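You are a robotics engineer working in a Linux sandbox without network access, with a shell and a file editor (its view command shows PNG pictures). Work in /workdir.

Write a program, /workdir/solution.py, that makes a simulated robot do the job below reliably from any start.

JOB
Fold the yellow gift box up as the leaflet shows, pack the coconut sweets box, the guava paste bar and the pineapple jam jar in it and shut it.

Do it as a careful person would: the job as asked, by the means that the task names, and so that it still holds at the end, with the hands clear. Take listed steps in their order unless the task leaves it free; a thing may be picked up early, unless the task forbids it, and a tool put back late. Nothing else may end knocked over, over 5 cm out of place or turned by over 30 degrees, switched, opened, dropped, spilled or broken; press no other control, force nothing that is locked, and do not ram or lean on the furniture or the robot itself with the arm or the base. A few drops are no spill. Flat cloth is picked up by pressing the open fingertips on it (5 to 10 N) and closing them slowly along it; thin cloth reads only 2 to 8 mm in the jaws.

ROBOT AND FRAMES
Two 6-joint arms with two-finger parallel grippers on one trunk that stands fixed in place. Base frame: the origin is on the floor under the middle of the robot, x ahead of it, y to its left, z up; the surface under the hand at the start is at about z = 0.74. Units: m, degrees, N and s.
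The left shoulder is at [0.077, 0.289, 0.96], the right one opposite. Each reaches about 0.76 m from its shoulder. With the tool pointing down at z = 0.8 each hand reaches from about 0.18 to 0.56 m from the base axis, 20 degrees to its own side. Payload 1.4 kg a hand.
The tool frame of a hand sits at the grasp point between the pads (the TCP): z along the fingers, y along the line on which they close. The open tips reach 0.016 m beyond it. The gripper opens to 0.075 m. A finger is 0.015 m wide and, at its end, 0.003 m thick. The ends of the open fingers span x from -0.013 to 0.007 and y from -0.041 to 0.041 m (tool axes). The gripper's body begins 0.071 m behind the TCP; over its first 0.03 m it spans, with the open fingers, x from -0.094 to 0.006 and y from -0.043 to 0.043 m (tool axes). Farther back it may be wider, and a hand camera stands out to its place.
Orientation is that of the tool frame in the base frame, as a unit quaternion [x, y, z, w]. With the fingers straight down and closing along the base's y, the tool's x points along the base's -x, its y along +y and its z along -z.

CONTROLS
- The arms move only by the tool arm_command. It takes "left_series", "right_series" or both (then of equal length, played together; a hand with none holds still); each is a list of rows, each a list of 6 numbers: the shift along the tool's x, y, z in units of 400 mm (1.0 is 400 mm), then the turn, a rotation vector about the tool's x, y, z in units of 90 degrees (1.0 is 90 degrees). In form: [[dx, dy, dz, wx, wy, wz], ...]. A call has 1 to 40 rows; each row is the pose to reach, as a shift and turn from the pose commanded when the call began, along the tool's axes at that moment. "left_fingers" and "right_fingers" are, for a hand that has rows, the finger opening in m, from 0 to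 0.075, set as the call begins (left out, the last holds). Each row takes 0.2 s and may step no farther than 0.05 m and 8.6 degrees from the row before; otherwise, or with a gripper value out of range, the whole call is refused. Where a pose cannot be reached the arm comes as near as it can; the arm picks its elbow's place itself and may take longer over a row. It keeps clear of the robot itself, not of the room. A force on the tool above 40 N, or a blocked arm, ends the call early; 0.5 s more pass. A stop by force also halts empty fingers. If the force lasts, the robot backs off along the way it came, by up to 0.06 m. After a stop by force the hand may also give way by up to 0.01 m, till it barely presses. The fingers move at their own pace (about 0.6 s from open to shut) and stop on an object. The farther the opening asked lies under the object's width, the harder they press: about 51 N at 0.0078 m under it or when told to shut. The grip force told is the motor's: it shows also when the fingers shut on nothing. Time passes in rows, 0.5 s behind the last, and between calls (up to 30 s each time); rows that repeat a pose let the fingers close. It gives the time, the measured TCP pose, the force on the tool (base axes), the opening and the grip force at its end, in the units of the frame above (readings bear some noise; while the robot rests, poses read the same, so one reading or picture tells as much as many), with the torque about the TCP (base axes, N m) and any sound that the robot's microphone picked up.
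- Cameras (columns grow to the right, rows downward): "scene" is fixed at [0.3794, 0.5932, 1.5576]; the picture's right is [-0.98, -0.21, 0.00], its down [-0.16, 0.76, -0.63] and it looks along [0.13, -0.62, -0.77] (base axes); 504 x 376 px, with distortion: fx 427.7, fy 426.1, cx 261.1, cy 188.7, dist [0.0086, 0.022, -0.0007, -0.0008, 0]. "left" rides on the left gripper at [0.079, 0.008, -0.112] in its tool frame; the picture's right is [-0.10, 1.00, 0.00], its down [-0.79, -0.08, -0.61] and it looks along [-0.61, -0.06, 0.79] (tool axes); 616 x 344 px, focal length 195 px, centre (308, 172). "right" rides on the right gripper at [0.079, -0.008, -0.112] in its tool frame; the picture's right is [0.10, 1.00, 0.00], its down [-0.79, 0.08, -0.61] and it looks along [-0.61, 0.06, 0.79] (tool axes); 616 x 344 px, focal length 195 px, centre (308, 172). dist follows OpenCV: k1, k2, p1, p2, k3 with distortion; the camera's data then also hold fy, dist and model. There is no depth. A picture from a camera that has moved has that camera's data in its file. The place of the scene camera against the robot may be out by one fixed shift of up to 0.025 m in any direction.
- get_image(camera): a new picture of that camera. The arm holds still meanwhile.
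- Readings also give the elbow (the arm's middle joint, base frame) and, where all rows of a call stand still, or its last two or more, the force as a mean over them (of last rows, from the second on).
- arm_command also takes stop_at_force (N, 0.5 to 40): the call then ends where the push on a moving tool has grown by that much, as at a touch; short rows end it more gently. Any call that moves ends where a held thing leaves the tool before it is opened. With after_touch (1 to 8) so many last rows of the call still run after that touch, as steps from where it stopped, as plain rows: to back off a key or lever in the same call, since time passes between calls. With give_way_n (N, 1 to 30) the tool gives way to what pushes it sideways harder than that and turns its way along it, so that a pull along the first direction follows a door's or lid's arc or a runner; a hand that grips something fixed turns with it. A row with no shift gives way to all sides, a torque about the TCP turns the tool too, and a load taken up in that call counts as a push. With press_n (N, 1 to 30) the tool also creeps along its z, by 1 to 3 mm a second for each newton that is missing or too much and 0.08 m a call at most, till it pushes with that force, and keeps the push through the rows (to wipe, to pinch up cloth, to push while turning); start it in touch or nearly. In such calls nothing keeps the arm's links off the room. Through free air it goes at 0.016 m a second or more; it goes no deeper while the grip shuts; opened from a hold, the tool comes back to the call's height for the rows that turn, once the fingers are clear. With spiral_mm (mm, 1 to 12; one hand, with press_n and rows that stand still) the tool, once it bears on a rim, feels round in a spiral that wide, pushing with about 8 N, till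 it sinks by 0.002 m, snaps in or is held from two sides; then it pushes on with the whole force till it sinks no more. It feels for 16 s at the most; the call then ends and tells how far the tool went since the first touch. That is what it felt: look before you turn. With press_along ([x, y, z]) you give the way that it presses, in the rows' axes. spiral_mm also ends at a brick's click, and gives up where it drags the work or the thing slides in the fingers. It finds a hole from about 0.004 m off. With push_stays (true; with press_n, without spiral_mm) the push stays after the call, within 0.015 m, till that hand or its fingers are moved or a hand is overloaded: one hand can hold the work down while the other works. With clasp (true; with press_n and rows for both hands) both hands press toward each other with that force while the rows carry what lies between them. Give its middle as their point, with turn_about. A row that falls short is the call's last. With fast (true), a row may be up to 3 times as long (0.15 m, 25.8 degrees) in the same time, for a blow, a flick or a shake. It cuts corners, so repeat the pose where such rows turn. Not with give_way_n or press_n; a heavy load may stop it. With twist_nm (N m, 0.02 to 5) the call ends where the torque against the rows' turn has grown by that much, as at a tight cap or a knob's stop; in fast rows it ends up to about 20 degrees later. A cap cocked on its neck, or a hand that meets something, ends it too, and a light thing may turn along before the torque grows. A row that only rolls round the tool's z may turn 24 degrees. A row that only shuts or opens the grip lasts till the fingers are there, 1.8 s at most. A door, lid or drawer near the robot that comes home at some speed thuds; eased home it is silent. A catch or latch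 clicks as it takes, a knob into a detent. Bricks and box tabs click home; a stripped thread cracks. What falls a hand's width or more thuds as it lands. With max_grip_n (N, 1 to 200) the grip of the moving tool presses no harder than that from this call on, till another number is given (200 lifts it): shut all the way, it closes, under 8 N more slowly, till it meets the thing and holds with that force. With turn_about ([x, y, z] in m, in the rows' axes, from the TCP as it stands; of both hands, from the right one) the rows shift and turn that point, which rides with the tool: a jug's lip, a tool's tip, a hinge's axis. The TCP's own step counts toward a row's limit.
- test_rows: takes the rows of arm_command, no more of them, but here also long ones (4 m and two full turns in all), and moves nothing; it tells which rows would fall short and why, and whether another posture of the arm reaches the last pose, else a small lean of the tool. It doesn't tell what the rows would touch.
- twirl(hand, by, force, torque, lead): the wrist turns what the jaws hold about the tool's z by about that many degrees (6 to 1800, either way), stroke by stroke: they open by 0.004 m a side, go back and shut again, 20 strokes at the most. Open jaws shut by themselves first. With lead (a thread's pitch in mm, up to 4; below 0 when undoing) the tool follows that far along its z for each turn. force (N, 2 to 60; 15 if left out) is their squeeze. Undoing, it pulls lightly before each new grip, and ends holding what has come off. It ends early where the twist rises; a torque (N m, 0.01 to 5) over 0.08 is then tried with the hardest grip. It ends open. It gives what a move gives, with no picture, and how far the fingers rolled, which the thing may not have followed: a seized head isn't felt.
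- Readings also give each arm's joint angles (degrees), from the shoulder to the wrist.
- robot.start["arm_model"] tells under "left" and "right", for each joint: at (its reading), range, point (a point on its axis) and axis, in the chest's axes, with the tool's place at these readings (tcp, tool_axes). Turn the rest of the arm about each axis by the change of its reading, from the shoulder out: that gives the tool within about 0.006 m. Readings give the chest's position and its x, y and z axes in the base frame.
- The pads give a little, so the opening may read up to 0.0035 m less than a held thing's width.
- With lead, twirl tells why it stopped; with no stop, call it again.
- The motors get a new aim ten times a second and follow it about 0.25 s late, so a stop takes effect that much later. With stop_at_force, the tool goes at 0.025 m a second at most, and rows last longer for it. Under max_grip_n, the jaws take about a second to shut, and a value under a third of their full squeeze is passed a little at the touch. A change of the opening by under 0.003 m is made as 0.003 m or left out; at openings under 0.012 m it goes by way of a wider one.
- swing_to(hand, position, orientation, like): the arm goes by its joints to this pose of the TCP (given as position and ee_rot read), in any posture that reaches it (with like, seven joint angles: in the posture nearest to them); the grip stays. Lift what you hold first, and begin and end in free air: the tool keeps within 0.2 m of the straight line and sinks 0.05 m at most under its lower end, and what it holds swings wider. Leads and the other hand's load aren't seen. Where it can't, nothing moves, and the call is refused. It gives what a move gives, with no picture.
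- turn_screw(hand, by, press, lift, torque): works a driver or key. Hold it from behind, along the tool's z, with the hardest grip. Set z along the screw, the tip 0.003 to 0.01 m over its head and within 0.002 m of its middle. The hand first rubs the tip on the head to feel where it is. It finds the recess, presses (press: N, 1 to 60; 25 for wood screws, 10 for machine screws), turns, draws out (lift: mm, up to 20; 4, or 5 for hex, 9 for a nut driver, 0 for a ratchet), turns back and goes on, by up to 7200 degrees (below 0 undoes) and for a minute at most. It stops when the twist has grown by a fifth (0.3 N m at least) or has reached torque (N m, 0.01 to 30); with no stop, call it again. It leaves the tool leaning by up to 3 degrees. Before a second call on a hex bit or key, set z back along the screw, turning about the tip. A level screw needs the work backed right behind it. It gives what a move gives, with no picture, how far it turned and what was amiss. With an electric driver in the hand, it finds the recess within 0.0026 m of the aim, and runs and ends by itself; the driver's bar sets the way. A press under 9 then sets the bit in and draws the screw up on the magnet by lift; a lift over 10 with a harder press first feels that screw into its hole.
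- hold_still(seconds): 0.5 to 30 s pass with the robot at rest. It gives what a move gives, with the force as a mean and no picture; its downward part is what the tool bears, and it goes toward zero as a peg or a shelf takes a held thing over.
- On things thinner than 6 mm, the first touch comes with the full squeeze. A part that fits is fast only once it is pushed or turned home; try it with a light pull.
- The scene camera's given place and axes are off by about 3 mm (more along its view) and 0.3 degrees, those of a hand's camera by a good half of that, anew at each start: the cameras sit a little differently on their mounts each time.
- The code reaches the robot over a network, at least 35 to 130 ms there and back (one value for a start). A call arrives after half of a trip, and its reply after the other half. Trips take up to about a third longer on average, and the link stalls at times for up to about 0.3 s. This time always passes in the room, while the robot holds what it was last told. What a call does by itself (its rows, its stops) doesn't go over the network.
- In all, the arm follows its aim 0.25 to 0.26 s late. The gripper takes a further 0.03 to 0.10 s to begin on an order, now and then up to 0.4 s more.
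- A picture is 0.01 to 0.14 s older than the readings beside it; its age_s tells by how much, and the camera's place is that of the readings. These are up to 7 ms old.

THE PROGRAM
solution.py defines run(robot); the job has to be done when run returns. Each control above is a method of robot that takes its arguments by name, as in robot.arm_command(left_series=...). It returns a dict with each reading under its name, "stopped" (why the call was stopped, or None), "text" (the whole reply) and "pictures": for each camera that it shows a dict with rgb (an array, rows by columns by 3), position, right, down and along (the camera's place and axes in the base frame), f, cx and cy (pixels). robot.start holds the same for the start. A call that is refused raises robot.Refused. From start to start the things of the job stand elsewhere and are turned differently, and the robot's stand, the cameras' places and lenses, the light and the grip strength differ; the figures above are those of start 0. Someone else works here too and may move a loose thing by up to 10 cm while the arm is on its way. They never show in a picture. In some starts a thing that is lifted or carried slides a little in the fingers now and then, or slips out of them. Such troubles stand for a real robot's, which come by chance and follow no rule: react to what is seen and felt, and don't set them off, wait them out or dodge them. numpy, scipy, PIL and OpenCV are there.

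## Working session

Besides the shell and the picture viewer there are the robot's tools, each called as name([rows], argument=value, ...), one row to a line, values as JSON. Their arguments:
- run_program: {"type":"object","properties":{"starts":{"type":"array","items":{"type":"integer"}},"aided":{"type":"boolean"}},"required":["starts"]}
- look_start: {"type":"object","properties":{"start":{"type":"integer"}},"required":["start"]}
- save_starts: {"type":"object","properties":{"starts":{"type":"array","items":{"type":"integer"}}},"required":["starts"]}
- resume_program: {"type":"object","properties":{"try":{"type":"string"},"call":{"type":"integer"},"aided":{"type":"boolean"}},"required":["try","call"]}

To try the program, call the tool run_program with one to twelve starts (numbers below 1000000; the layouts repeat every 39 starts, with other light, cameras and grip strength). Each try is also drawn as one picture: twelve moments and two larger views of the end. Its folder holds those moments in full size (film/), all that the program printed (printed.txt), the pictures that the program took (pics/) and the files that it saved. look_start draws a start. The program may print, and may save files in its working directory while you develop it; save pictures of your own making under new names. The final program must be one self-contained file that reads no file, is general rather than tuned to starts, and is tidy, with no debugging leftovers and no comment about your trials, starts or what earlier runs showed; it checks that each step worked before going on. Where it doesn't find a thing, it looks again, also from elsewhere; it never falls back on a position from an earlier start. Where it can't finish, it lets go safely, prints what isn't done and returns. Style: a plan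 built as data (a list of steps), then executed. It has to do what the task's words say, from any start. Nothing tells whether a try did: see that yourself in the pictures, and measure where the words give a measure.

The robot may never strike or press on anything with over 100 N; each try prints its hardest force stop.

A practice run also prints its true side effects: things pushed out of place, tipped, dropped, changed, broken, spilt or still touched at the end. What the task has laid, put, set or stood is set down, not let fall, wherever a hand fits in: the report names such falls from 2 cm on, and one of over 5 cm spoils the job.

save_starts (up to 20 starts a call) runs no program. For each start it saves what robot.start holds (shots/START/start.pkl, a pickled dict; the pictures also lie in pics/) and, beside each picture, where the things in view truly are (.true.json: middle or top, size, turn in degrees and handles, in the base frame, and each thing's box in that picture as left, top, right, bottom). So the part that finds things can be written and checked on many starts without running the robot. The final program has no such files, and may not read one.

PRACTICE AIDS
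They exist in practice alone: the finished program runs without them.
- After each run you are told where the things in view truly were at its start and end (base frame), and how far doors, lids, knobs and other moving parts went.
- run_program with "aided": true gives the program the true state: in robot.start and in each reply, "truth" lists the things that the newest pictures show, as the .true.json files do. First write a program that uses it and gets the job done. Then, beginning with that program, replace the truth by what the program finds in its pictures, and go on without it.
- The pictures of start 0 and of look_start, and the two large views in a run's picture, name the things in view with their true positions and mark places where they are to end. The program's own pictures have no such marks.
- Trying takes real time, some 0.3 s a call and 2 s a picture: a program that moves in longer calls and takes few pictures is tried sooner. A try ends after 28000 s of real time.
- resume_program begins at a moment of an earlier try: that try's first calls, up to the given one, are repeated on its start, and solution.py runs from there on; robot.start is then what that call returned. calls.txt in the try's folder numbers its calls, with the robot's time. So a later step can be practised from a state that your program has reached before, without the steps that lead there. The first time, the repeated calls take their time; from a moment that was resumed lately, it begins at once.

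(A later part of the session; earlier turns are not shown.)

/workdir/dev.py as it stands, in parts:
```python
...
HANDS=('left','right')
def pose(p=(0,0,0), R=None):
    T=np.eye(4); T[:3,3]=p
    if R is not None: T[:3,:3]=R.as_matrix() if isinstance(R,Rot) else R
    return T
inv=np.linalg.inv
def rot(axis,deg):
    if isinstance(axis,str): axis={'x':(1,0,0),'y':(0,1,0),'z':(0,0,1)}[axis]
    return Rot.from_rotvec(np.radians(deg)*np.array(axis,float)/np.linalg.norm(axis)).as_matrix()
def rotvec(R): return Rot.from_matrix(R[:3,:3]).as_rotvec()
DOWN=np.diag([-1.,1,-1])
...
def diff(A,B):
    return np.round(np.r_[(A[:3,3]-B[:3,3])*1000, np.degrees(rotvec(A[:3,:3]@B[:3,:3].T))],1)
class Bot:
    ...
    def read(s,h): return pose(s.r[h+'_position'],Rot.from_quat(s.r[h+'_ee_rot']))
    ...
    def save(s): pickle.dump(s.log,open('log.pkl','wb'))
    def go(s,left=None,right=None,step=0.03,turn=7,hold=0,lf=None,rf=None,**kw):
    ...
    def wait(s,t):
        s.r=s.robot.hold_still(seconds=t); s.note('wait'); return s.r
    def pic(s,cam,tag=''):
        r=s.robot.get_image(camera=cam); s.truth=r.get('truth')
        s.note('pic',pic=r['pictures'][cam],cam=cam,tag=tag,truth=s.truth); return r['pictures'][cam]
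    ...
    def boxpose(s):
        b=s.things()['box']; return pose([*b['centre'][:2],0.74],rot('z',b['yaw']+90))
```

run_program(starts=[0], aided=true)

```text
start 0: the program ran to its end; ended at 78 s after 53 calls; force stops 0; side effects: none; picture: runs/004_start0/film.png
truly, at the start (base frame, m): yellow gift box middle [0.398, 0.077, 0.741], turned -82.0 degrees; coconut sweets box middle [0.568, -0.159, 0.765], turned -59.0 degrees; yellow gift box inside top [0.402, 0.078, 0.743], turned -82.0 degrees; guava paste bar middle [0.492, -0.198, 0.762], turned -59.0 degrees; pineapple jam jar middle [0.42, -0.237, 0.769], turned -62.0 degrees; yellow gift box front wall middle [0.317, 0.065, 0.741], turned to -0.0 degrees (shut 90.0, open 0.0); yellow gift box left front ear middle [0.301, 0.184, 0.741], turned to -0.0 degrees (shut 90.0, open 0.0); yellow gift box right inner wall middle [0.425, -0.102, 0.741], turned to 0.0 degrees (shut 90.0, open 0.0); yellow gift box left outer wall middle [0.38, 0.2, 0.741], turned to 0.0 degrees (shut 90.0, open 0.0); yellow gift box right wall top middle [0.421, -0.074, 0.741], turned to 0.0 degrees (shut 90.0, open 0.0); yellow gift box right front ear middle [0.336, -0.053, 0.741], turned to -0.0 degrees (shut 90.0, open 0.0); sweets board middle [0.492, -0.198, 0.745], turned -62.0 degrees; yellow gift box left wall top middle [0.376, 0.229, 0.741], turned to 0.0 degrees (shut 90.0, open 0.0); yellow gift box right outer wall middle [0.416, -0.045, 0.741], turned to -0.0 degrees (shut 90.0, open 0.0); yellow gift box left inner wall middle [0.371, 0.257, 0.741], turned to 0.0 degrees (shut 90.0, open 0.0); yellow gift box back wall middle [0.479, 0.09, 0.741], turned to -0.0 degrees (shut 90.0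, open 0.0)
truly, at the end (base frame, m): yellow gift box middle [0.398, 0.077, 0.741], turned -82.0 degrees; coconut sweets box middle [0.568, -0.159, 0.765], turned -59.0 degrees; yellow gift box inside top [0.402, 0.078, 0.743], turned -82.0 degrees; guava paste bar middle [0.492, -0.198, 0.762], turned -59.0 degrees; pineapple jam jar middle [0.42, -0.237, 0.769], turned -62.0 degrees; yellow gift box back wall middle [0.479, 0.09, 0.742], turned to 0.0 degrees (shut 90.0, open 0.0); yellow gift box left outer wall middle [0.38, 0.2, 0.742], turned to 0.0 degrees (shut 90.0, open 0.0); yellow gift box left back ear middle [0.46, 0.208, 0.742], turned to 0.0 degrees (shut 90.0, open 0.0); yellow gift box front wall middle [0.317, 0.065, 0.742], turned to 0.0 degrees (shut 90.0, open 0.0); yellow gift box left wall top middle [0.376, 0.229, 0.742], turned to -0.0 degrees (shut 90.0, open 0.0); yellow gift box lid middle [0.559, 0.101, 0.742], turned to -0.0 degrees (shut 90.0, open 0.0); yellow gift box left front ear middle [0.301, 0.184, 0.742], turned to 0.0 degrees (shut 90.0, open 0.0); yellow gift box left inner wall middle [0.371, 0.257, 0.742], turned to -0.0 degrees (shut 90.0, open 0.0); yellow gift box right outer wall middle [0.416, -0.045, 0.742], turned to 0.0 degrees (shut 90.0, open 0.0); yellow gift box left lid wing middle [0.545, 0.206, 0.742], turned to 0.0 degrees (shut 90.0, open 0.0); yellow gift box right back ear middle [0.496, -0.029, 0.742], turned to 0.0 degrees (shut 90.0, open 0.0)
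truly, parts that move: yellow gift box front wall turns from 90 (shut) to 0 (open) degrees: -0 at the start, -0 to -0 on the way, 0 at the end; yellow gift box left front ear turns from 90 (shut) to 0 (open) degrees: -0 at the start, -0 to -0 on the way, 0 at the end; yellow gift box right inner wall turns from 90 (shut) to 0 (open) degrees: 0 at the start, 0 to 0 on the way, 0 at the end; yellow gift box left outer wall turns from 90 (shut) to 0 (open) degrees: 0 at the start, 0 to 0 on the way, 0 at the end; yellow gift box right wall top turns from 90 (shut) to 0 (open) degrees: 0 at the start, 0 to 0 on the way, 0 at the end; yellow gift box right front ear turns from 90 (shut) to 0 (open) degrees: -0 at the start, -0 to -0 on the way, -0 at the end; yellow gift box left wall top turns from 90 (shut) to 0 (open) degrees: 0 at the start, 0 to 0 on the way, -0 at the end; yellow gift box right outer wall turns from 90 (shut) to 0 (open) degrees: -0 at the start, -0 to -0 on the way, 0 at the end
 [0.414  0.1134 0.84  ] read-cmd [ -6.   13.4  -5.   -0.3  -0.1 -13.6] F [0.7, -1.3, 0.2] w 0.0
35  left t 54.1 p [0.4138 0.1134 0.8398] read-cmd [ -6.2  13.4  -5.2  -0.3  -0.1 -13.6] F [1.4, -0.3, 0.1] w 0.0
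36 [0.42, 0.1, 0.84] left t 55.0 p [0.4153 0.1126 0.8384] read-cmd [ -4.7  12.6  -1.6  -0.5  -0.6 -13.6] F [1.8, -0.7, 1.8] w 0.0
37  left t 56.6 p [0.4149 0.1129 0.8372] read-cmd [ -5.1  12.9  -2.8  -0.5  -0.6 -13.6] F [1.3, -0.2, 0.2] w 0.0
38  left t 59.2 p [0.4147 0.1129 0.837 ] read-cmd [ -5.3  12.9  -3.   -0.5  -0.5 -13.6] F [0.0, -0.3, 0.0] w 0.0
39 0.78 left t 60.6 p [0.4168 0.1109 0.7807] read-cmd [ -3.2  10.9   0.7  -0.6  -0.8 -13.6] F [0.6, -0.7, 1.3] w 0.0
40 0.77 left t 61.8 p [0.4198 0.1102 0.7744] read-cmd [ -0.2  10.2   4.4  -0.8  -1.4 -13.6] F [-0.5, -0.1, 0.4] w 0.0
41 0.765 left t 63.2 p [0.4205 0.1096 0.7696] read-cmd [  0.5   9.6   4.6  -0.8  -1.5 -13.4] F [0.2, -0.7, 0.8] w 0.0
42 0.76 left t 64.5 p [0.4207 0.1099 0.7646] read-cmd [  0.7   9.9   4.6  -0.8  -1.4 -13.6] F [-0.1, 0.2, 0.7] w 0.0
43 0.755 left t 65.7 p [0.4212 0.11   0.7597] read-cmd [  1.2  10.    4.7  -0.8  -1.4 -13.4] F [0.4, -0.4, 0.3] w 0.0
44 0.75 left t 66.9 p [0.4212 0.1095 0.7589] read-cmd [  1.2   9.5   8.9  -0.8  -1.6 -13.6] F [-0.4, -0.2, 2.8] w 0.0
45 0.745 left t 68.1 p [0.4211 0.1094 0.7586] read-cmd [  1.1   9.4  13.6  -0.8  -1.6 -13.6] F [-0.8, 1.0, 5.6] w 0.0
46 0.74 left t 69.4 p [0.4212 0.1097 0.7584] read-cmd [  1.2   9.7  18.4  -0.8  -1.6 -13.4] F [0.4, -0.2, 8.0] w 0.0
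47 0.735 left t 70.6 p [0.4213 0.1095 0.7581] read-cmd [  1.3   9.5  23.1  -0.8  -1.5 -13.4] F [-2.1, 0.6, 10.2] w 0.0
48 0.73 left t 71.8 p [0.4212 0.1093 0.7579] read-cmd [  1.2   9.3  27.9  -0.8  -1.5 -13.6] F [-2.6, 1.6, 13.1] w 0.0
49 0.72 left t 73.1 p [0.421  0.109  0.7574] read-cmd [  1.    9.   37.4  -0.8  -1.4 -13.6] F [-1.8, 1.6, 16.5] w 0.0
50 0.74 left t 74.3 p [0.4212 0.1091 0.7582] read-cmd [  1.2   9.1  18.2  -0.8  -1.4 -13.6] F [-0.9, 1.4, 11.8] w 0.0
51 0.75 left t 75.5 p [0.4215 0.1096 0.7586] read-cmd [  1.5   9.6   8.6  -0.8  -1.5 -13.4] F [0.3, -0.7, 7.6] w 0.0
52 0.76 left t 76.7 p [0.4212 0.1096 0.7589] read-cmd [  1.2   9.6  -1.1  -0.8  -1.5 -13.6] F [0.2, -0.5, 4.0] w 0.0
53 0.77 left t 78.0 p [0.4206 0.1096 0.7595] read-cmd [  0.6   9.6 -10.5  -0.8  -1.4 -13.6] F [1.6, -1.6, 1.4] w 0.0
53  box [0.398, 0.077, 0.741] -82.0 0 {'bw': 0.0, 'fw': 0.0, 'lbe': 0.0, 'lfe': 0.0, 'liw': -0.0, 'llw': 0.0, 'low': 0.0, 'lwt': -0.0, 'l': -0.0, 'rbe': 0.0, 'row': 0.0}
```

```bash
cd /workdir; head -40 runs/004_start0/printed.txt; ls runs/004_start0 runs/004_start0/pics | tr '\n' ' '; python3 -c "
from PIL import Image
import glob
fs=sorted(glob.glob('runs/004_start0/pics/*.png'))[3:]
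print(fs)
fs=[f for f in fs if 'scene' not in f]
W=Image.new('RGB',(616*2,344*3))
for i,f in enumerate(fs):
    W.paste(Image.open(f).rotate(180).point(lambda v:255*(v/255)**.6),((i%2)*616,(i//2)*344))
W.resize((1540,1290),Image.LANCZOS).save('v/m1.png')
"
```

```text
1  left t 3.6 p [0.4169 0.197  0.953 ] read-cmd [-3.1 -3.   3.  -0.5 -0.5  0.6] F [-2.7, 0.5, -0.8] w 0.075
1  right t 3.6 p [ 0.4185 -0.1034  0.9503] read-cmd [-1.5 -3.4  0.3 -0.6 -0.4 -1.4] F [-2.9, -0.6, 0.2] w 0.075
  ! 5 None ['left hand out of reach, approached as far as the arm can: row 11 (row 11: joint 4 at its end (1 is at the shoulder); short by 0.008 m and 7.0 degrees)']
5  left t 6.8 p [0.4187 0.1366 0.9754] read-cmd [ -1.3  16.6  -4.6  -0.7  -1.  -14.1] F [-2.4, 0.6, -1.0] w 0.075
5  right t 6.8 p [ 0.424  -0.0149  0.9422] read-cmd [  4.  -14.9  12.2  -2.4  -1.7  -0.4] F [-0.3, -0.3, 2.1] w 0.075
12 [0.42, 0.1, 0.85] left t 14.5 p [0.4114 0.1168 0.8553] read-cmd [ -8.6  16.8   5.3  -0.3   0.2 -13.6] F [-0.4, -0.3, 0.5] w 0.0
13  left t 16.2 p [0.4167 0.1137 0.8537] read-cmd [ -3.3  13.7   3.7  -0.8  -1.1 -13.6] F [1.0, -0.1, -0.1] w 0.0
14  left t 18.8 p [0.4164 0.1137 0.8534] read-cmd [ -3.6  13.7   3.4  -0.7  -1.1 -13.6] F [0.4, 0.1, 0.2] w 0.0
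15 [0.44, 0.1, 0.85] left t 19.6 p [0.4341 0.1067 0.8489] read-cmd [ -5.9   6.7  -1.1  -0.9  -1.6 -13.3] F [-0.2, 0.3, -1.5] w 0.0
16  left t 21.2 p [0.4322 0.1076 0.8506] read-cmd [ -7.8   7.6   0.6  -0.7  -1.  -13.3] F [-2.6, 0.5, -0.5] w 0.0
17  left t 23.8 p [0.4324 0.1075 0.8506] read-cmd [ -7.6   7.5   0.6  -0.7  -1.  -13.3] F [-3.1, 1.1, -0.9] w 0.0
18 [0.42, 0.1, 0.85] left t 24.6 p [0.4087 0.1178 0.8322] read-cmd [-11.3  17.8 -17.8   0.7   2.9 -13.6] F [2.1, -1.3, -0.9] w 0.0
19  left t 26.2 p [0.4125 0.1156 0.837 ] read-cmd [ -7.5  15.6 -13.    0.    1.3 -13.4] F [1.9, -0.2, -0.5] w 0.0
20  left t 28.9 p [0.4123 0.1155 0.8371] read-cmd [ -7.7  15.5 -12.9   0.    1.3 -13.4] F [2.1, -0.5, -1.3] w 0.0
21 [0.42, 0.12, 0.85] left t 29.7 p [0.414  0.1297 0.8372] read-cmd [ -6.    9.7 -12.8   0.1   1.4 -12.9] F [1.6, -1.0, -0.4] w 0.0
22  left t 31.3 p [0.4154 0.1317 0.8366] read-cmd [ -4.6  11.7 -13.4   0.1   1.3 -12.9] F [3.0, -1.5, 0.7] w 0.0
23  left t 33.9 p [0.4153 0.1318 0.8367] read-cmd [ -4.7  11.8 -13.3   0.1   1.3 -12.9] F [2.4, -1.2, -0.3] w 0.0
24 [0.42, 0.1, 0.85] left t 34.7 p [0.409  0.1189 0.837 ] read-cmd [-11.   18.9 -13.    0.1   1.3 -13.8] F [-1.0, -0.7, -1.4] w 0.0
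25  left t 36.4 p [0.4083 0.1168 0.8371] read-cmd [-11.7  16.8 -12.9   0.1   1.3 -13.6] F [0.5, 0.1, -0.4] w 0.0
26  left t 39.0 p [0.4085 0.1166 0.8373] read-cmd [-11.5  16.6 -12.7   0.1   1.1 -13.7] F [-0.2, 0.8, -0.6] w 0.0
27 [0.42, 0.1, 0.87] left t 39.8 p [0.4121 0.1147 0.8477] read-cmd [ -7.9  14.7 -22.3   0.    1.  -13.6] F [0.8, 0.0, -0.3] w 0.0
28  left t 41.4 p [0.4092 0.1161 0.849 ] read-cmd [-10.8  16.1 -21.    0.3   1.7 -13.6] F [0.3, 0.2, -1.1] w 0.0
29  left t 44.0 p [0.4095 0.1158 0.8494] read-cmd [-10.5  15.8 -20.6   0.3   1.6 -13.6] F [0.3, -0.2, -0.2] w 0.0
30 [0.42, 0.1, 0.85] left t 44.9 p [0.4116 0.1148 0.8437] read-cmd [ -8.4  14.8  -6.3   0.    0.7 -13.6] F [0.9, -1.3, -0.1] w 0.0
31  left t 46.5 p [0.4132 0.1137 0.8424] read-cmd [ -6.8  13.7  -7.6  -0.1   0.2 -13.6] F [1.8, -0.8, 0.0] w 0.0
32  left t 49.1 p [0.413  0.1137 0.8424] read-cmd [ -7.   13.7  -7.6  -0.1   0.2 -13.6] F [0.8, 0.4, -0.1] w 0.0
33 [0.42, 0.1, 0.845] left t 49.9 p [0.4132 0.1136 0.84  ] read-cmd [ -6.8  13.6  -5.   -0.3   0.  -13.6] F [1.3, -0.7, 0.4] w 0.0
34  left t 51.5 p [0.414  0.1134 0.84  ] read-cmd [ -6.   13.4  -5.   -0.3  -0.1 -13.6] F [0.7, -1.3, 0.2] w 0.0
35  left t 54.1 p [0.4138 0.1134 0.8398] read-cmd [ -6.2  13.4  -5.2  -0.3  -0.1 -13.6] F [1.4, -0.3, 0.1] w 0.0
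36 [0.42, 0.1, 0.84] left t 55.0 p [0.4153 0.1126 0.8384] read-cmd [ -4.7  12.6  -1.6  -0.5  -0.6 -13.6] F [1.8, -0.7, 1.8] w 0.0
37  left t 56.6 p [0.4149 0.1129 0.8372] read-cmd [ -5.1  12.9  -2.8  -0.5  -0.6 -13.6] F [1.3, -0.2, 0.2] w 0.0
38  left t 59.2 p [0.4147 0.1129 0.837 ] read-cmd [ -5.3  12.9  -3.   -0.5  -0.5 -13.6] F [0.0, -0.3, 0.0] w 0.0
39 0.78 left t 60.6 p [0.4168 0.1109 0.7807] read-cmd [ -3.2  10.9   0.7  -0.6  -0.8 -13.6] F [0.6, -0.7, 1.3] w 0.0
40 0.77 left t 61.8 p [0.4198 0.1102 0.7744] read-cmd [ -0.2  10.2   4.4  -0.8  -1.4 -13.6] F [-0.5, -0.1, 0.4] w 0.0
41 0.765 left t 63.2 p [0.4205 0.1096 0.7696] read-cmd [  0.5   9.6   4.6  -0.8  -1.5 -13.4] F [0.2, -0.7, 0.8] w 0.0
42 0.76 left t 64.5 p [0.4207 0.1099 0.7646] read-cmd [  0.7   9.9   4.6  -0.8  -1.4 -13.6] F [-0.1, 0.2, 0.7] w 0.0
43 0.755 left t 65.7 p [0.4212 0.11   0.7597] read-cmd [  1.2  10.    4.7  -0.8  -1.4 -13.4] F [0.4, -0.4, 0.3] w 0.0
44 0.75 left t 66.9 p [0.4212 0.1095 0.7589] read-cmd [  1.2   9.5   8.9  -0.8  -1.6 -13.6] F [-0.4, -0.2, 2.8] w 0.0
45 0.745 left t 68.1 p [0.4211 0.1094 0.7586] read-cmd [  1.1   9.4  13.6  -0.8  -1.6 -13.6] F [-0.8, 1.0, 5.6] w 0.0
46 0.74 left t 69.4 p [0.4212 0.1097 0.7584] read-cmd [  1.2   9.7  18.4  -0.8  -1.6 -13.4] F [0.4, -0.2, 8.0] w 0.0
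runs/004_start0: calls.txt film film.png log.pkl pics printed.txt solution.py  runs/004_start0/pics: 000_left.json 000_left.png 000_right.json 000_right.png 000_scene.json 000_scene.png 002_right.json 002_right.png 003_left.json 003_left.png 004_scene.json 004_scene.png 006_right.json 006_right.png 007_left.json 007_left.png 010_right.json 010_right.png 011_left.json 011_left.png ['runs/004_start0/pics/002_right.png', 'runs/004_start0/pics/003_left.png', 'runs/004_start0/pics/004_scene.png', 'runs/004_start0/pics/006_right.png', 'runs/004_start0/pics/007_left.png', 'runs/004_start0/pics/010_right.png', 'runs/004_start0/pics/011_left.png']
```

View /workdir/v/m1.png

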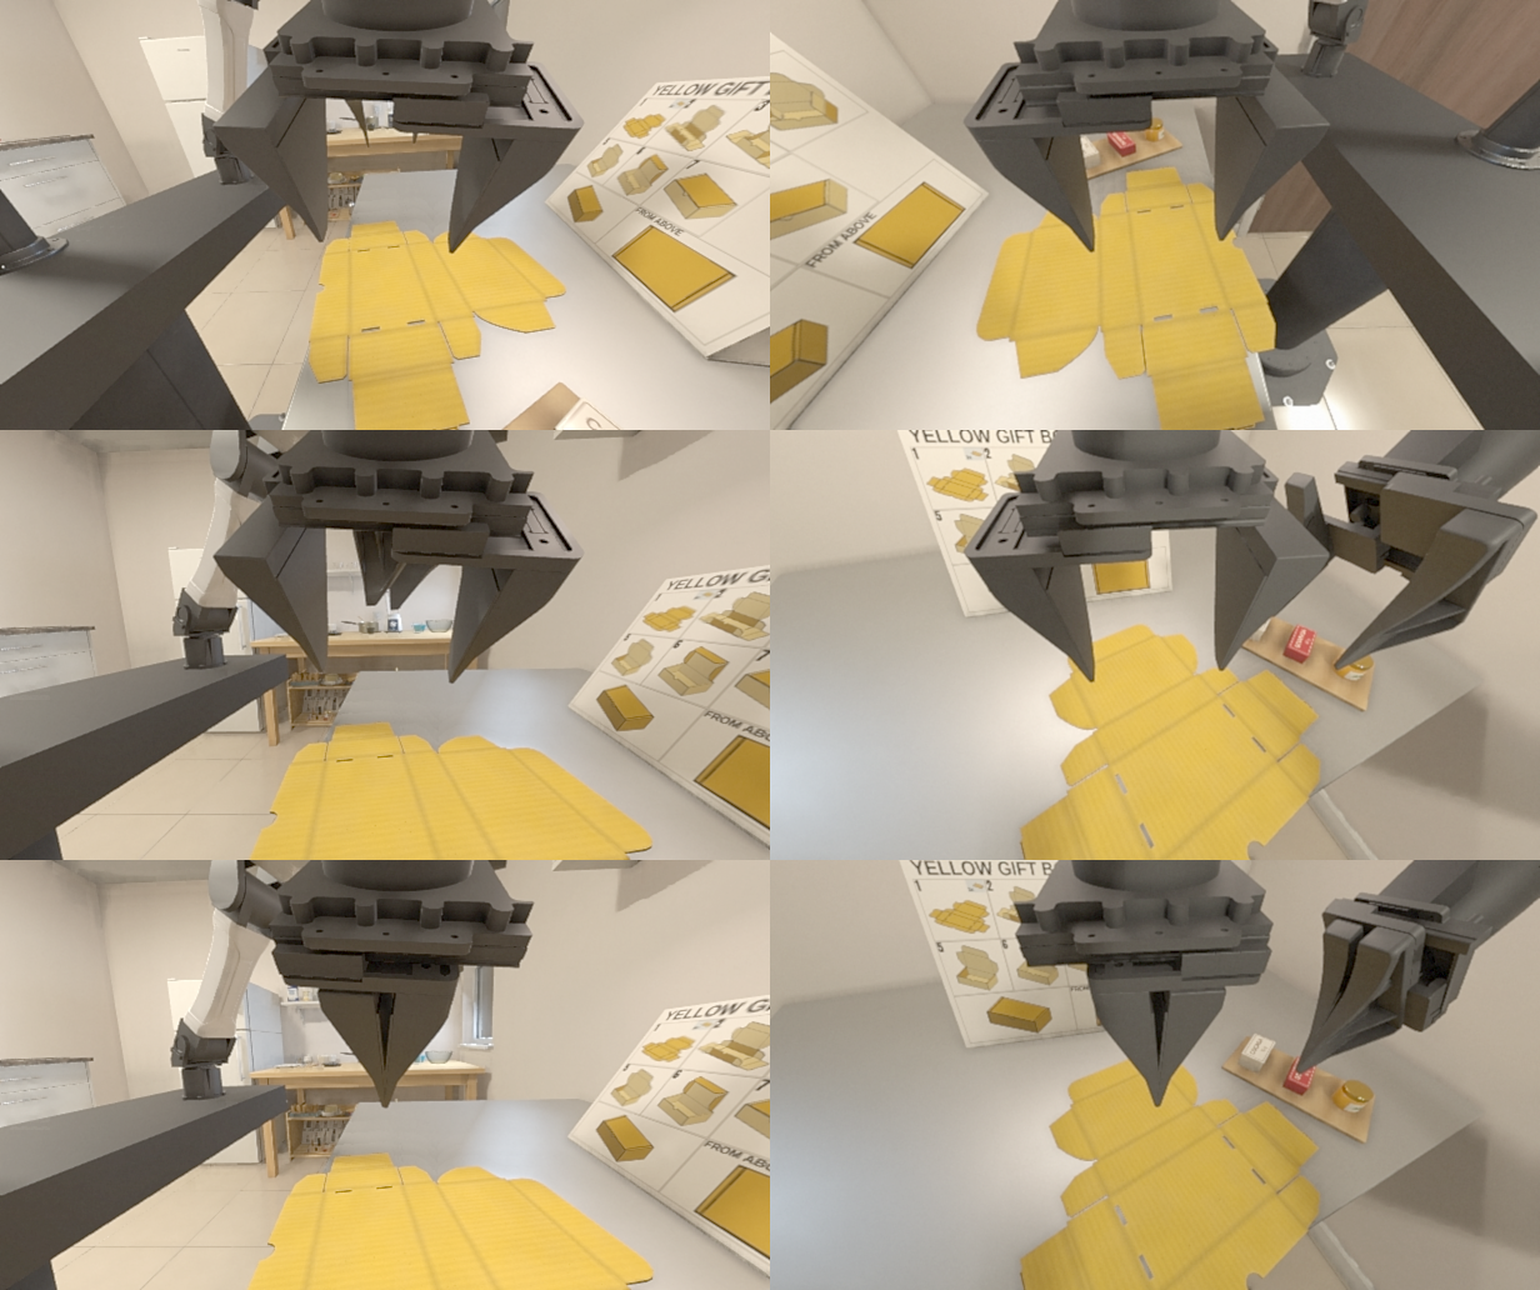

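```bash
cd /workdir
cat > kin.py <<'E'
JOINTS=[0,1,3,4,5,6]
class Kin:
    def __init__(s,start,h):
        m=start['arm_model'][h]
        C=pose(start['chest position'],np.array(start['chest axes']).T)
        s.q0=np.radians(m['at'])[JOINTS]; s.lim=np.radians(m['range'])[JOINTS]
        s.pt=np.array(m['point'])[JOINTS]@C[:3,:3].T+C[:3,3]
        ax=np.array(m['axis'])[JOINTS]@C[:3,:3].T; s.ax=ax/np.linalg.norm(ax,axis=1)[:,None]
        s.T0=C@pose(m['tcp'],Rot.from_matrix(np.array(m['tool_axes']).T))
        s.K=np.array([[[0,-a[2],a[1]],[a[2],0,-a[0]],[-a[1],a[0],0]] for a in s.ax]); s.K2=s.K@s.K
    def chain(s,q):
        d=q-s.q0; Rs=np.eye(3)+np.sin(d)[:,None,None]*s.K+(1-np.cos(d))[:,None,None]*s.K2
        R=np.eye(3); t=np.zeros(3); P=np.empty((6,3)); A=np.empty((6,3))
        for i in range(6):
            P[i]=R@s.pt[i]+t; A[i]=R@s.ax[i]; R=R@Rs[i]; t=P[i]-R@s.pt[i]
        return pose(t,R)@s.T0,P,A
    def fk(s,q): return s.chain(q)[0]
    def jac(s,q):
        T,P,A=s.chain(q); return T,np.vstack([np.cross(A,T[:3,3]-P).T,A.T])
    def ik(s,G,q,clip=True):
        q=np.array(q,float)
        for _ in range(60):
            T,J=s.jac(q); e=np.r_[G[:3,3]-T[:3,3],rotvec(G[:3,:3]@T[:3,:3].T)]
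            if np.abs(e).max()<2e-5: return q,True
            dq=np.linalg.solve(J.T@J+1e-5*np.eye(6),J.T@e); q+=dq*min(1,0.3/np.abs(dq).max())
            if clip:q=np.clip(q,s.lim[:,0],s.lim[:,1])
        return q,False
E
cat > a1.py <<'E'
exec(open('dev.py').read()+open('kin.py').read())
st=pickle.load(open('shots/0/start.pkl','rb'))
L=pickle.load(open('runs/004_start0/log.pkl','rb'))
for h in HANDS:
    k=Kin(st,h)
    for e in L[:16]:
        if e['kind']=='pic': continue
        r=e['r']; q=np.radians(r[h+'_joint angles'])[JOINTS]
        print(h,np.degrees(q),diff(k.fk(q),pose(r[h+'_position'],Rot.from_quat(r[h+'_ee_rot']))))
for s in (0,1,2,3,4):
    st=pickle.load(open(f'shots/{s}/start.pkl','rb'))
    for h in HANDS:
        k=Kin(st,h); T,P,A=k.chain(np.radians([0,0,90,0,90,0])); print(s,h,P.round(4).tolist(),T[:3,3])
    print(st['left_position'],st['right_position'],st['pictures']['left']['f'],st['pictures']['right']['f'],st['pictures']['scene']['position'])
E
python3 a1.py
```

```text
left [ 21.7  26.5  77.8  75.   89.7 -57.8] [ 0.1  0.   0.2 -0.  -0.1 -0.1]
left [23.3 38.8 53.3 86.7 89.6  9.2] [ 0.2 -0.1  0.2 -0.  -0.   0. ]
left [23.4 39.  52.5 87.2 89.6  9.8] [ 0.1 -0.4 -0.  -0.1  0.  -0.1]
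left [23.4 39.1 52.4 87.2 89.6  9.8] [ 0.4 -0.3 -0.2 -0.1  0.   0.1]
left [26.  41.5 76.5 62.1 89.6 12.4] [ 0.2 -0.1  0.3 -0.  -0.  -0.1]
left [26.  41.6 76.6 60.5 89.6 12.6] [ 0.2  0.3 -0.3 -0.   0.   0.1]
left [26.1 41.6 76.6 60.5 89.6 12.6] [ 0.2 -0.4  0.  -0.1  0.1  0. ]
left [25.9 45.9 70.  62.3 89.6 12.6] [ 0.  -0.3  0.3 -0.1  0.   0. ]
left [25.9 46.  69.6 63.2 89.6 12.5] [ 0.2 -0.3 -0.  -0.1  0.  -0.1]
right [ 23.3  22.   85.3  59.1  63.6 -62.2] [0.2 0.2 0.6 0.1 0.  0. ]
right [ 28.1  23.3  92.   35.9  50.2 -51.7] [ 0.4 -0.2  0.5  0.  -0.1  0. ]
right [ 28.2  23.5  92.2  35.   49.8 -51.2] [-0.3 -0.   0.2  0.   0.   0.1]
right [-0.1 12.6 95.3 71.  90.2 -1.7] [ 0.1 -0.3  0.2  0.   0.  -0. ]
right [-0.2 12.7 95.1 71.9 90.8 -0.9] [ 0.  -0.1  0.2  0.1  0.2  0. ]
right [-0.2 12.7 95.  71.9 90.9 -0.9] [ 0.3 -0.3  0.5  0.   0.1  0. ]
right [-0.2 12.7 95.  71.9 90.9 -0.9] [ 0.1 -0.2  0.4  0.   0.1  0. ]
right [-0.2 12.7 95.  71.9 90.9 -0.9] [ 0.1 -0.2  0.3  0.   0.1  0. ]
right [-0.2 12.7 94.9 71.9 90.9 -0.9] [ 0.3 -0.2  0.2  0.  -0.   0. ]
0 left [[0.0602, 0.2999, 0.9191], [0.0802, 0.2999, 0.96], [0.0802, 0.2999, 1.224], [0.3252, 0.2998, 1.284], [0.3992, 0.2998, 1.3235], [0.4345, 0.2999, 1.284]] [0.5655 0.2999 1.24  ]
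0 right [[0.0602, -0.3001, 0.9191], [0.0802, -0.3001, 0.96], [0.0802, -0.3, 1.224], [0.3252, -0.3, 1.284], [0.3992, -0.3001, 1.3235], [0.4345, -0.3001, 1.284]] [ 0.5655 -0.3001  1.24  ]
[0.312, 0.1146, 0.9526] [0.3541, -0.1711, 0.9524] 195.1 195.1 [0.3794 0.5932 1.5576]
1 left [[0.06, 0.3, 0.9192], [0.08, 0.3, 0.9601], [0.08, 0.2999, 1.2241], [0.325, 0.2999, 1.2841], [0.399, 0.3, 1.3235], [0.4343, 0.3, 1.284]] [0.5653 0.3    1.2401]
1 right [[0.06, -0.3, 0.9192], [0.08, -0.3, 0.9601], [0.08, -0.3, 1.2241], [0.3251, -0.2999, 1.284], [0.399, -0.3, 1.3235], [0.4344, -0.3, 1.284]] [ 0.5653 -0.2999  1.24  ]
[0.3076, 0.1256, 1.0063] [0.2798, -0.1814, 1.0135] 195.1 195.1 [0.4383 0.6784 1.4593]
2 left [[0.0602, 0.3002, 0.9192], [0.0802, 0.3002, 0.9601], [0.0802, 0.3002, 1.2241], [0.3251, 0.3002, 1.2841], [0.3992, 0.3002, 1.3236], [0.4344, 0.3002, 1.2841]] [0.5655 0.3002 1.2401]
2 right [[0.0602, -0.2998, 0.9192], [0.0802, -0.2997, 0.9601], [0.0802, -0.2997, 1.2241], [0.3252, -0.2998, 1.284], [0.3992, -0.2998, 1.3235], [0.4345, -0.2998, 1.284]] [ 0.5655 -0.2997  1.24  ]
[0.2526, 0.0976, 1.0168] [0.3067, -0.127, 1.0066] 195.1 195.1 [0.3312 0.7784 1.3815]
3 left [[0.0601, 0.2999, 0.9191], [0.0801, 0.2999, 0.96], [0.0801, 0.2999, 1.224], [0.3251, 0.2999, 1.2839], [0.3991, 0.2999, 1.3234], [0.4344, 0.2999, 1.2839]] [0.5654 0.2998 1.2399]
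3 right [[0.0601, -0.3001, 0.9191], [0.0801, -0.3001, 0.96], [0.0801, -0.3001, 1.224], [0.3251, -0.3001, 1.284], [0.3991, -0.3001, 1.3236], [0.4344, -0.3001, 1.2841]] [ 0.5653 -0.3001  1.2401]
[0.3067, 0.1329, 0.9791] [0.3262, -0.2215, 0.9942] 195.1 195.1 [0.247  0.7323 1.3393]
4 left [[0.06, 0.2999, 0.9191], [0.08, 0.2999, 0.96], [0.08, 0.2998, 1.224], [0.325, 0.2999, 1.284], [0.3989, 0.2999, 1.3235], [0.4343, 0.2998, 1.2839]] [0.5653 0.2998 1.24  ]
4 right [[0.06, -0.3001, 0.9191], [0.08, -0.3001, 0.96], [0.08, -0.3001, 1.224], [0.325, -0.3001, 1.284], [0.399, -0.3001, 1.3234], [0.4343, -0.3001, 1.2839]] [ 0.5653 -0.3001  1.2399]
[0.2649, 0.0574, 0.9968] [0.2969, -0.1507, 1.0183] 195.1 195.1 [0.354  0.6144 1.4924]
```

```bash
cd /workdir; cat >> dev.py <<'E'
def qread(b,h): return np.radians(b.r[h+'_joint angles'])[JOINTS]
def jpath(k,q0,q1,step=4):
    n=int(np.ceil(np.degrees(np.abs(q1-q0).max())/step))+1
    return [k.fk(q0+(q1-q0)*(i+1)/n) for i in range(n)]
PARK={'left':pose([0.33,0.40,0.92],DOWN),'right':pose([0.33,-0.40,0.92],DOWN)}
E
cat > e2.py <<'E'
def run(robot):
    b=Bot(robot); K={h:Kin(robot.start,h) for h in HANDS}
    B=b.boxpose(); rng=np.random.default_rng(int(B[0,3]*1000))
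    b.go(**PARK); b.pic('scene')
    for h in HANDS:
        k=K[h]; q=k.ik(b.cmd[h],qread(b,h))[0]; n=0
        while n<14:
            R=rot('z',rng.uniform(-90,90))@rot('y',rng.uniform(-40,30))@rot('x',rng.uniform(-35,35))@DOWN
            T=pose((B@[rng.uniform(-.1,.1),rng.uniform(-.12,.12),rng.uniform(.07,.14),1])[:3],R)
            q1,ok=k.ik(T,q)
            if not ok or (q1<k.lim[:,0]+.1).any() or (q1>k.lim[:,1]-.1).any(): continue
            c=T@[0.079,0,-0.112,1]; d=R@[-.35,0,.93]; hit=inv(B)@np.r_[c[:3]+d*(0.74-c[2])/d[2],1]
            if np.hypot(hit[0]-.03,hit[1])>.1 or c[2]<0.86: continue
            P=jpath(k,q,q1)
            if min(p[2,3] for p in P)<0.80: continue
            b.go(**{h:P},hold=3,step=.045,turn=8); b.pic(h); q=q1; n+=1
            for i in range(4):
                q1=q+np.radians(rng.uniform(-2.5,2.5,6))*[1,.7,.7,1,1,1]
                b.go(**{h:k.fk(q1)},hold=int(rng.integers(0,4)),step=.01); q=q1
                if i==3: b.wait(1)
        b.go(**{h:pose(b.cmd[h][:3,3]+[0,0,.04],b.cmd[h][:3,:3])})
        b.go(**{h:jpath(k,k.ik(b.cmd[h],q)[0],k.ik(PARK[h],k.q0)[0])})
    b.save()
E
cat dev.py kin.py e2.py > solution.py
```

```text
(no output)
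```

run_program(starts=[7,3], aided=true)

```text
start 7: the program ran to its end; ended at 386 s after 202 calls; force stops 0; side effects: none; picture: runs/005_start7/film.png
truly, at the start (base frame, m): yellow gift box middle [0.481, 0.098, 0.741], turned -84.0 degrees; coconut sweets box middle [0.59, -0.188, 0.765], turned -86.0 degrees; yellow gift box inside top [0.485, 0.099, 0.743], turned -84.0 degrees; guava paste bar middle [0.505, -0.188, 0.762], turned -86.0 degrees; pineapple jam jar middle [0.423, -0.189, 0.769], turned -89.0 degrees; yellow gift box front wall middle [0.399, 0.09, 0.741], turned to 0.0 degrees (shut 90.0, open 0.0); yellow gift box left front ear middle [0.389, 0.209, 0.741], turned to -0.0 degrees (shut 90.0, open 0.0); yellow gift box right front ear middle [0.412, -0.029, 0.741], turned to -0.0 degrees (shut 90.0, open 0.0); yellow gift box left outer wall middle [0.469, 0.222, 0.741], turned to -0.0 degrees (shut 90.0, open 0.0); yellow gift box left wall top middle [0.466, 0.25, 0.741], turned to 0.0 degrees (shut 90.0, open 0.0); sweets board middle [0.505, -0.188, 0.745], turned -89.0 degrees; yellow gift box left inner wall middle [0.463, 0.278, 0.741], turned to 0.0 degrees (shut 90.0, open 0.0); yellow gift box right inner wall middle [0.498, -0.082, 0.741], turned to 0.0 degrees (shut 90.0, open 0.0); yellow gift box right outer wall middle [0.493, -0.025, 0.741], turned to -0.0 degrees (shut 90.0, open 0.0); yellow gift box right wall top middle [0.496, -0.054, 0.741], turned to 0.0 degrees (shut 90.0, open 0.0); yellow gift box back wall middle [0.563, 0.106, 0.741], turned to -0.0 degrees (shut 90.0, open 0.0)
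truly, at the end (base frame, m): yellow gift box middle [0.481, 0.098, 0.741], turned -84.0 degrees; coconut sweets box middle [0.59, -0.188, 0.765], turned -86.0 degrees; yellow gift box inside top [0.485, 0.099, 0.743], turned -84.0 degrees; guava paste bar middle [0.505, -0.188, 0.762], turned -86.0 degrees; pineapple jam jar middle [0.423, -0.189, 0.769], turned -89.0 degrees; yellow gift box left inner wall middle [0.463, 0.278, 0.741], turned to 0.0 degrees (shut 90.0, open 0.0); yellow gift box left front ear middle [0.389, 0.209, 0.741], turned to -0.0 degrees (shut 90.0, open 0.0); yellow gift box left wall top middle [0.466, 0.25, 0.741], turned to 0.0 degrees (shut 90.0, open 0.0); yellow gift box left outer wall middle [0.469, 0.222, 0.741], turned to -0.0 degrees (shut 90.0, open 0.0); sweets board middle [0.505, -0.188, 0.745], turned -89.0 degrees; yellow gift box left back ear middle [0.55, 0.225, 0.741], turned to 0.0 degrees (shut 90.0, open 0.0); yellow gift box front wall middle [0.399, 0.09, 0.741], turned to 0.0 degrees (shut 90.0, open 0.0); yellow gift box left lid wing middle [0.634, 0.219, 0.741], turned to 0.0 degrees (shut 90.0, open 0.0); yellow gift box right inner wall middle [0.498, -0.082, 0.741], turned to 0.0 degrees (shut 90.0, open 0.0); yellow gift box back wall middle [0.563, 0.106, 0.741], turned to -0.0 degrees (shut 90.0, open 0.0); yellow gift box right front ear middle [0.412, -0.029, 0.741], turned to -0.0 degrees (shut 90.0, open 0.0)
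truly, parts that move: yellow gift box front wall turns from 90 (shut) to 0 (open) degrees: 0 at the start, 0 to 0 on the way, 0 at the end; yellow gift box left front ear turns from 90 (shut) to 0 (open) degrees: -0 at the start, -0 to -0 on the way, -0 at the end; yellow gift box right front ear turns from 90 (shut) to 0 (open) degrees: -0 at the start, -0 to -0 on the way, -0 at the end; yellow gift box left outer wall turns from 90 (shut) to 0 (open) degrees: -0 at the start, -0 to -0 on the way, -0 at the end; yellow gift box left wall top turns from 90 (shut) to 0 (open) degrees: 0 at the start, 0 to 0 on the way, 0 at the end; yellow gift box left inner wall turns from 90 (shut) to 0 (open) degrees: 0 at the start, 0 to 0 on the way, 0 at the end; yellow gift box right inner wall turns from 90 (shut) to 0 (open) degrees: 0 at the start, 0 to 0 on the way, 0 at the end; yellow gift box right outer wall turns from 90 (shut) to 0 (open) degrees: -0 at the start, -0 to -0 on the way, -0 at the end

start 3: the program ran to its end; ended at 343 s after 202 calls; force stops 0; side effects: none; picture: runs/005_start3/film.png
truly, at the start (base frame, m): yellow gift box middle [0.44, 0.102, 0.741], turned -97.0 degrees; coconut sweets box middle [0.6, -0.194, 0.765], turned -86.0 degrees; yellow gift box inside top [0.444, 0.101, 0.743], turned -97.0 degrees; guava paste bar middle [0.515, -0.196, 0.762], turned -86.0 degrees; pineapple jam jar middle [0.433, -0.198, 0.769], turned -89.0 degrees; yellow gift box front wall middle [0.359, 0.112, 0.741], turned to 0.0 degrees (shut 90.0, open 0.0); yellow gift box left front ear middle [0.374, 0.23, 0.741], turned to -0.0 degrees (shut 90.0, open 0.0); yellow gift box right front ear middle [0.346, -0.007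, 0.741], turned to -0.0 degrees (shut 90.0, open 0.0); yellow gift box left outer wall middle [0.455, 0.225, 0.741], turned to -0.0 degrees (shut 90.0, open 0.0); yellow gift box left wall top middle [0.459, 0.254, 0.741], turned to 0.0 degrees (shut 90.0, open 0.0); yellow gift box right inner wall middle [0.419, -0.078, 0.741], turned to 0.0 degrees (shut 90.0, open 0.0); yellow gift box right outer wall middle [0.426, -0.021, 0.741], turned to -0.0 degrees (shut 90.0, open 0.0); sweets board middle [0.515, -0.196, 0.745], turned -89.0 degrees; yellow gift box left inner wall middle [0.462, 0.282, 0.741], turned to 0.0 degrees (shut 90.0, open 0.0); yellow gift box right wall top middle [0.422, -0.05, 0.741], turned to 0.0 degrees (shut 90.0, open 0.0); yellow gift box back wall middle [0.522, 0.092, 0.741], turned to -0.0 degrees (shut 90.0, open 0.0)
truly, at the end (base frame, m): yellow gift box middle [0.44, 0.102, 0.741], turned -97.0 degrees; coconut sweets box middle [0.6, -0.194, 0.765], turned -86.0 degrees; yellow gift box inside top [0.444, 0.101, 0.743], turned -97.0 degrees; guava paste bar middle [0.515, -0.196, 0.762], turned -86.0 degrees; pineapple jam jar middle [0.433, -0.198, 0.769], turned -89.0 degrees; yellow gift box left front ear middle [0.374, 0.23, 0.741], turned to -0.0 degrees (shut 90.0, open 0.0); yellow gift box left inner wall middle [0.462, 0.282, 0.741], turned to 0.0 degrees (shut 90.0, open 0.0); yellow gift box left wall top middle [0.459, 0.254, 0.741], turned to 0.0 degrees (shut 90.0, open 0.0); yellow gift box left outer wall middle [0.455, 0.225, 0.741], turned to -0.0 degrees (shut 90.0, open 0.0); sweets board middle [0.515, -0.196, 0.745], turned -89.0 degrees; yellow gift box left back ear middle [0.535, 0.211, 0.741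], turned to 0.0 degrees (shut 90.0, open 0.0); yellow gift box front wall middle [0.359, 0.112, 0.741], turned to 0.0 degrees (shut 90.0, open 0.0); yellow gift box right inner wall middle [0.419, -0.078, 0.741], turned to 0.0 degrees (shut 90.0, open 0.0); yellow gift box right wall top middle [0.422, -0.05, 0.741], turned to 0.0 degrees (shut 90.0, open 0.0); yellow gift box left lid wing middle [0.616, 0.187, 0.741], turned to 0.0 degrees (shut 90.0, open 0.0); yellow gift box back wall middle [0.522, 0.092, 0.741], turned to -0.0 degrees (shut 90.0, open 0.0)
truly, parts that move: yellow gift box front wall turns from 90 (shut) to 0 (open) degrees: 0 at the start, 0 to 0 on the way, 0 at the end; yellow gift box left front ear turns from 90 (shut) to 0 (open) degrees: -0 at the start, -0 to -0 on the way, -0 at the end; yellow gift box right front ear turns from 90 (shut) to 0 (open) degrees: -0 at the start, -0 to -0 on the way, -0 at the end; yellow gift box left outer wall turns from 90 (shut) to 0 (open) degrees: -0 at the start, -0 to -0 on the way, -0 at the end; yellow gift box left wall top turns from 90 (shut) to 0 (open) degrees: 0 at the start, 0 to 0 on the way, 0 at the end; yellow gift box right inner wall turns from 90 (shut) to 0 (open) degrees: 0 at the start, 0 to 0 on the way, 0 at the end; yellow gift box right outer wall turns from 90 (shut) to 0 (open) degrees: -0 at the start, -0 to -0 on the way, -0 at the end; yellow gift box left inner wall turns from 90 (shut) to 0 (open) degrees: 0 at the start, 0 to 0 on the way, 0 at the end
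```

```bash
cd /workdir; cat runs/005_start*/printed.txt | head; python3 -c "import matplotlib" ; cat > a2.py <<'E'
exec(open('dev.py').read()+open('kin.py').read())
for s in (7,3):
  st=pickle.load(open(f'shots/{s}/start.pkl','rb'))
  L=pickle.load(open(f'runs/005_start{s}/log.pkl','rb'))
  for h in HANDS:
    k=Kin(st,h); rows=[]; pq=k.q0; pc=k.q0
    for e in L:
        if e['kind']=='pic': continue
        r=e['r']; q=np.radians(r[h+'_joint angles'])[JOINTS]
        qc=k.ik(e['cmd'][h],q)[0]
        if np.abs(qc-pc).max()>1e-3 or e['kind']=='wait' and np.abs(q-k.ik(PARK[h],q)[0]).max()>.2:
            rows.append(np.degrees(np.r_[qc-q,q-pq,qc-pc,q,np.radians(e['kind']=='wait')]))
        pq=q;pc=qc
    A=np.array(rows); np.set_printoptions(precision=2)
    small=np.abs(A[:,12:18]).max(1)<3; wait=A[:,24]>.5
    print(s,h,len(A))
    for j in range(6):
        o=''
        for nm,m in (('small',small&~wait),('big',~small),('wait',wait)):
            up=m&(A[:,6+j]>.25); dn=m&(A[:,6+j]<-.25)
            o+=f' | {nm} up {A[up,j].mean():5.2f}±{A[up,j].std():.2f} dn {A[dn,j].mean():5.2f}±{A[dn,j].std():.2f} ({up.sum()},{dn.sum()})'
        print(j,o, 'rng',A[small,j].min().round(2),A[small,j].max().round(2))
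E
python3 a2.py 2>/dev/null
```

```text
7 left 87
0  | small up  0.30±0.11 dn -0.28±0.13 (31,18) | big up  0.30±0.08 dn -0.29±0.15 (7,8) | wait up   nan±nan dn   nan±nan (0,0) rng -0.54 0.54
1  | small up  1.02±0.18 dn -1.31±0.02 (10,4) | big up  1.04±0.19 dn -1.19±0.79 (7,9) | wait up   nan±nan dn   nan±nan (0,0) rng -1.63 1.55
2  | small up  0.77±0.22 dn -0.79±0.27 (11,12) | big up  0.82±0.57 dn -0.87±0.34 (10,7) | wait up   nan±nan dn   nan±nan (0,0) rng -1.06 1.14
3  | small up  0.67±0.25 dn -0.68±0.26 (17,12) | big up  0.67±0.36 dn -0.76±0.28 (8,9) | wait up  0.48±0.00 dn   nan±nan (1,0) rng -1.33 1.18
4  | small up  0.79±0.14 dn -0.85±0.24 (19,14) | big up  0.56±0.52 dn -0.82±0.15 (8,8) | wait up   nan±nan dn   nan±nan (0,0) rng -1.31 1.05
5  | small up  0.49±0.16 dn -0.60±0.16 (21,17) | big up  0.56±0.10 dn -0.91±0.49 (6,10) | wait up   nan±nan dn   nan±nan (0,0) rng -0.91 0.82
7 right 87
0  | small up  0.29±0.09 dn -0.33±0.10 (23,24) | big up  0.26±0.14 dn -0.30±0.16 (8,8) | wait up   nan±nan dn   nan±nan (0,0) rng -0.62 0.45
1  | small up  1.11±0.49 dn -1.68±0.23 (9,10) | big up  1.58±0.48 dn -1.45±0.35 (5,12) | wait up   nan±nan dn   nan±nan (0,0) rng -2.13 2.03
2  | small up  0.50±0.47 dn  0.01±1.25 (14,11) | big up  0.45±0.57 dn -1.28±0.81 (10,7) | wait up   nan±nan dn   nan±nan (0,0) rng -2.08 2.15
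3  | small up  0.55±0.49 dn -0.96±0.30 (14,20) | big up  1.29±0.72 dn -0.68±0.47 (6,11) | wait up   nan±nan dn   nan±nan (0,0) rng -1.63 1.36
4  | small up  0.84±0.21 dn -0.62±0.15 (18,18) | big up  0.67±0.42 dn -0.64±0.19 (9,7) | wait up   nan±nan dn   nan±nan (0,0) rng -0.85 1.44
5  | small up  0.72±0.14 dn -0.71±0.16 (18,22) | big up  0.65±0.13 dn -0.99±0.51 (9,7) | wait up   nan±nan dn   nan±nan (0,0) rng -1.02 0.99
3 left 87
0  | small up  0.23±0.15 dn -0.32±0.11 (20,23) | big up  0.24±0.14 dn -0.33±0.16 (7,9) | wait up   nan±nan dn   nan±nan (0,0) rng -0.63 0.46
1  | small up  1.19±0.35 dn -1.61±0.20 (15,5) | big up  1.25±0.26 dn -1.10±0.81 (9,8) | wait up   nan±nan dn   nan±nan (0,0) rng -2.03 1.92
2  | small up  0.72±0.40 dn -0.78±0.50 (14,8) | big up  0.45±0.73 dn -0.95±0.27 (8,9) | wait up  0.51±0.00 dn   nan±nan (1,0) rng -1.79 1.59
3  | small up  0.67±0.29 dn -0.70±0.30 (19,14) | big up  0.80±0.32 dn -0.66±0.29 (8,9) | wait up  0.81±0.32 dn   nan±nan (2,0) rng -1.26 1.43
4  | small up  0.76±0.18 dn -0.74±0.21 (14,17) | big up  0.48±0.43 dn -0.72±0.13 (10,5) | wait up  0.46±0.00 dn -0.75±0.00 (1,1) rng -1.25 0.99
5  | small up  0.62±0.18 dn -0.69±0.24 (14,25) | big up  0.72±0.14 dn -0.89±0.57 (8,8) | wait up  0.43±0.00 dn -0.71±0.00 (1,1) rng -1.46 0.99
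3 right 87
0  | small up  0.37±0.14 dn -0.33±0.10 (12,28) | big up  0.32±0.18 dn -0.33±0.20 (6,10) | wait up   nan±nan dn   nan±nan (0,0) rng -0.6 0.68
1  | small up  1.38±0.31 dn -1.49±0.34 (7,8) | big up  1.26±0.49 dn -1.71±0.15 (8,7) | wait up   nan±nan dn   nan±nan (0,0) rng -1.84 1.76
2  | small up  0.39±0.71 dn -1.09±0.38 (15,18) | big up  0.97±0.25 dn -0.94±0.83 (9,8) | wait up   nan±nan dn   nan±nan (0,0) rng -1.98 1.11
3  | small up  0.72±0.33 dn -0.83±0.47 (14,15) | big up  0.81±0.66 dn -0.88±0.32 (7,10) | wait up   nan±nan dn   nan±nan (0,0) rng -1.41 1.79
4  | small up  0.82±0.24 dn -0.51±0.16 (26,12) | big up  0.76±0.27 dn -0.60±0.15 (9,5) | wait up   nan±nan dn   nan±nan (0,0) rng -0.84 1.39
5  | small up  0.68±0.13 dn -0.74±0.19 (25,16) | big up  0.65±0.15 dn -0.84±0.41 (7,9) | wait up   nan±nan dn   nan±nan (0,0) rng -1.1 0.92Traceback (most recent call last):
  File "<string>", line 1, in <module>
    import matplotlib
ModuleNotFoundError: No module named 'matplotlib'
```

```bash
cd /workdir
python3 -c "
from PIL import Image
import glob
fs=sorted(glob.glob('runs/005_start7/pics/*left.png'))[1:5]
W=Image.new('RGB',(616*2,344*2))
for i,f in enumerate(fs):
    W.paste(Image.open(f).rotate(180),((i%2)*616,(i//2)*344))
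W.resize((1848,1032),Image.LANCZOS).save('v/m1.png')
"
```

```text
(no output)
```

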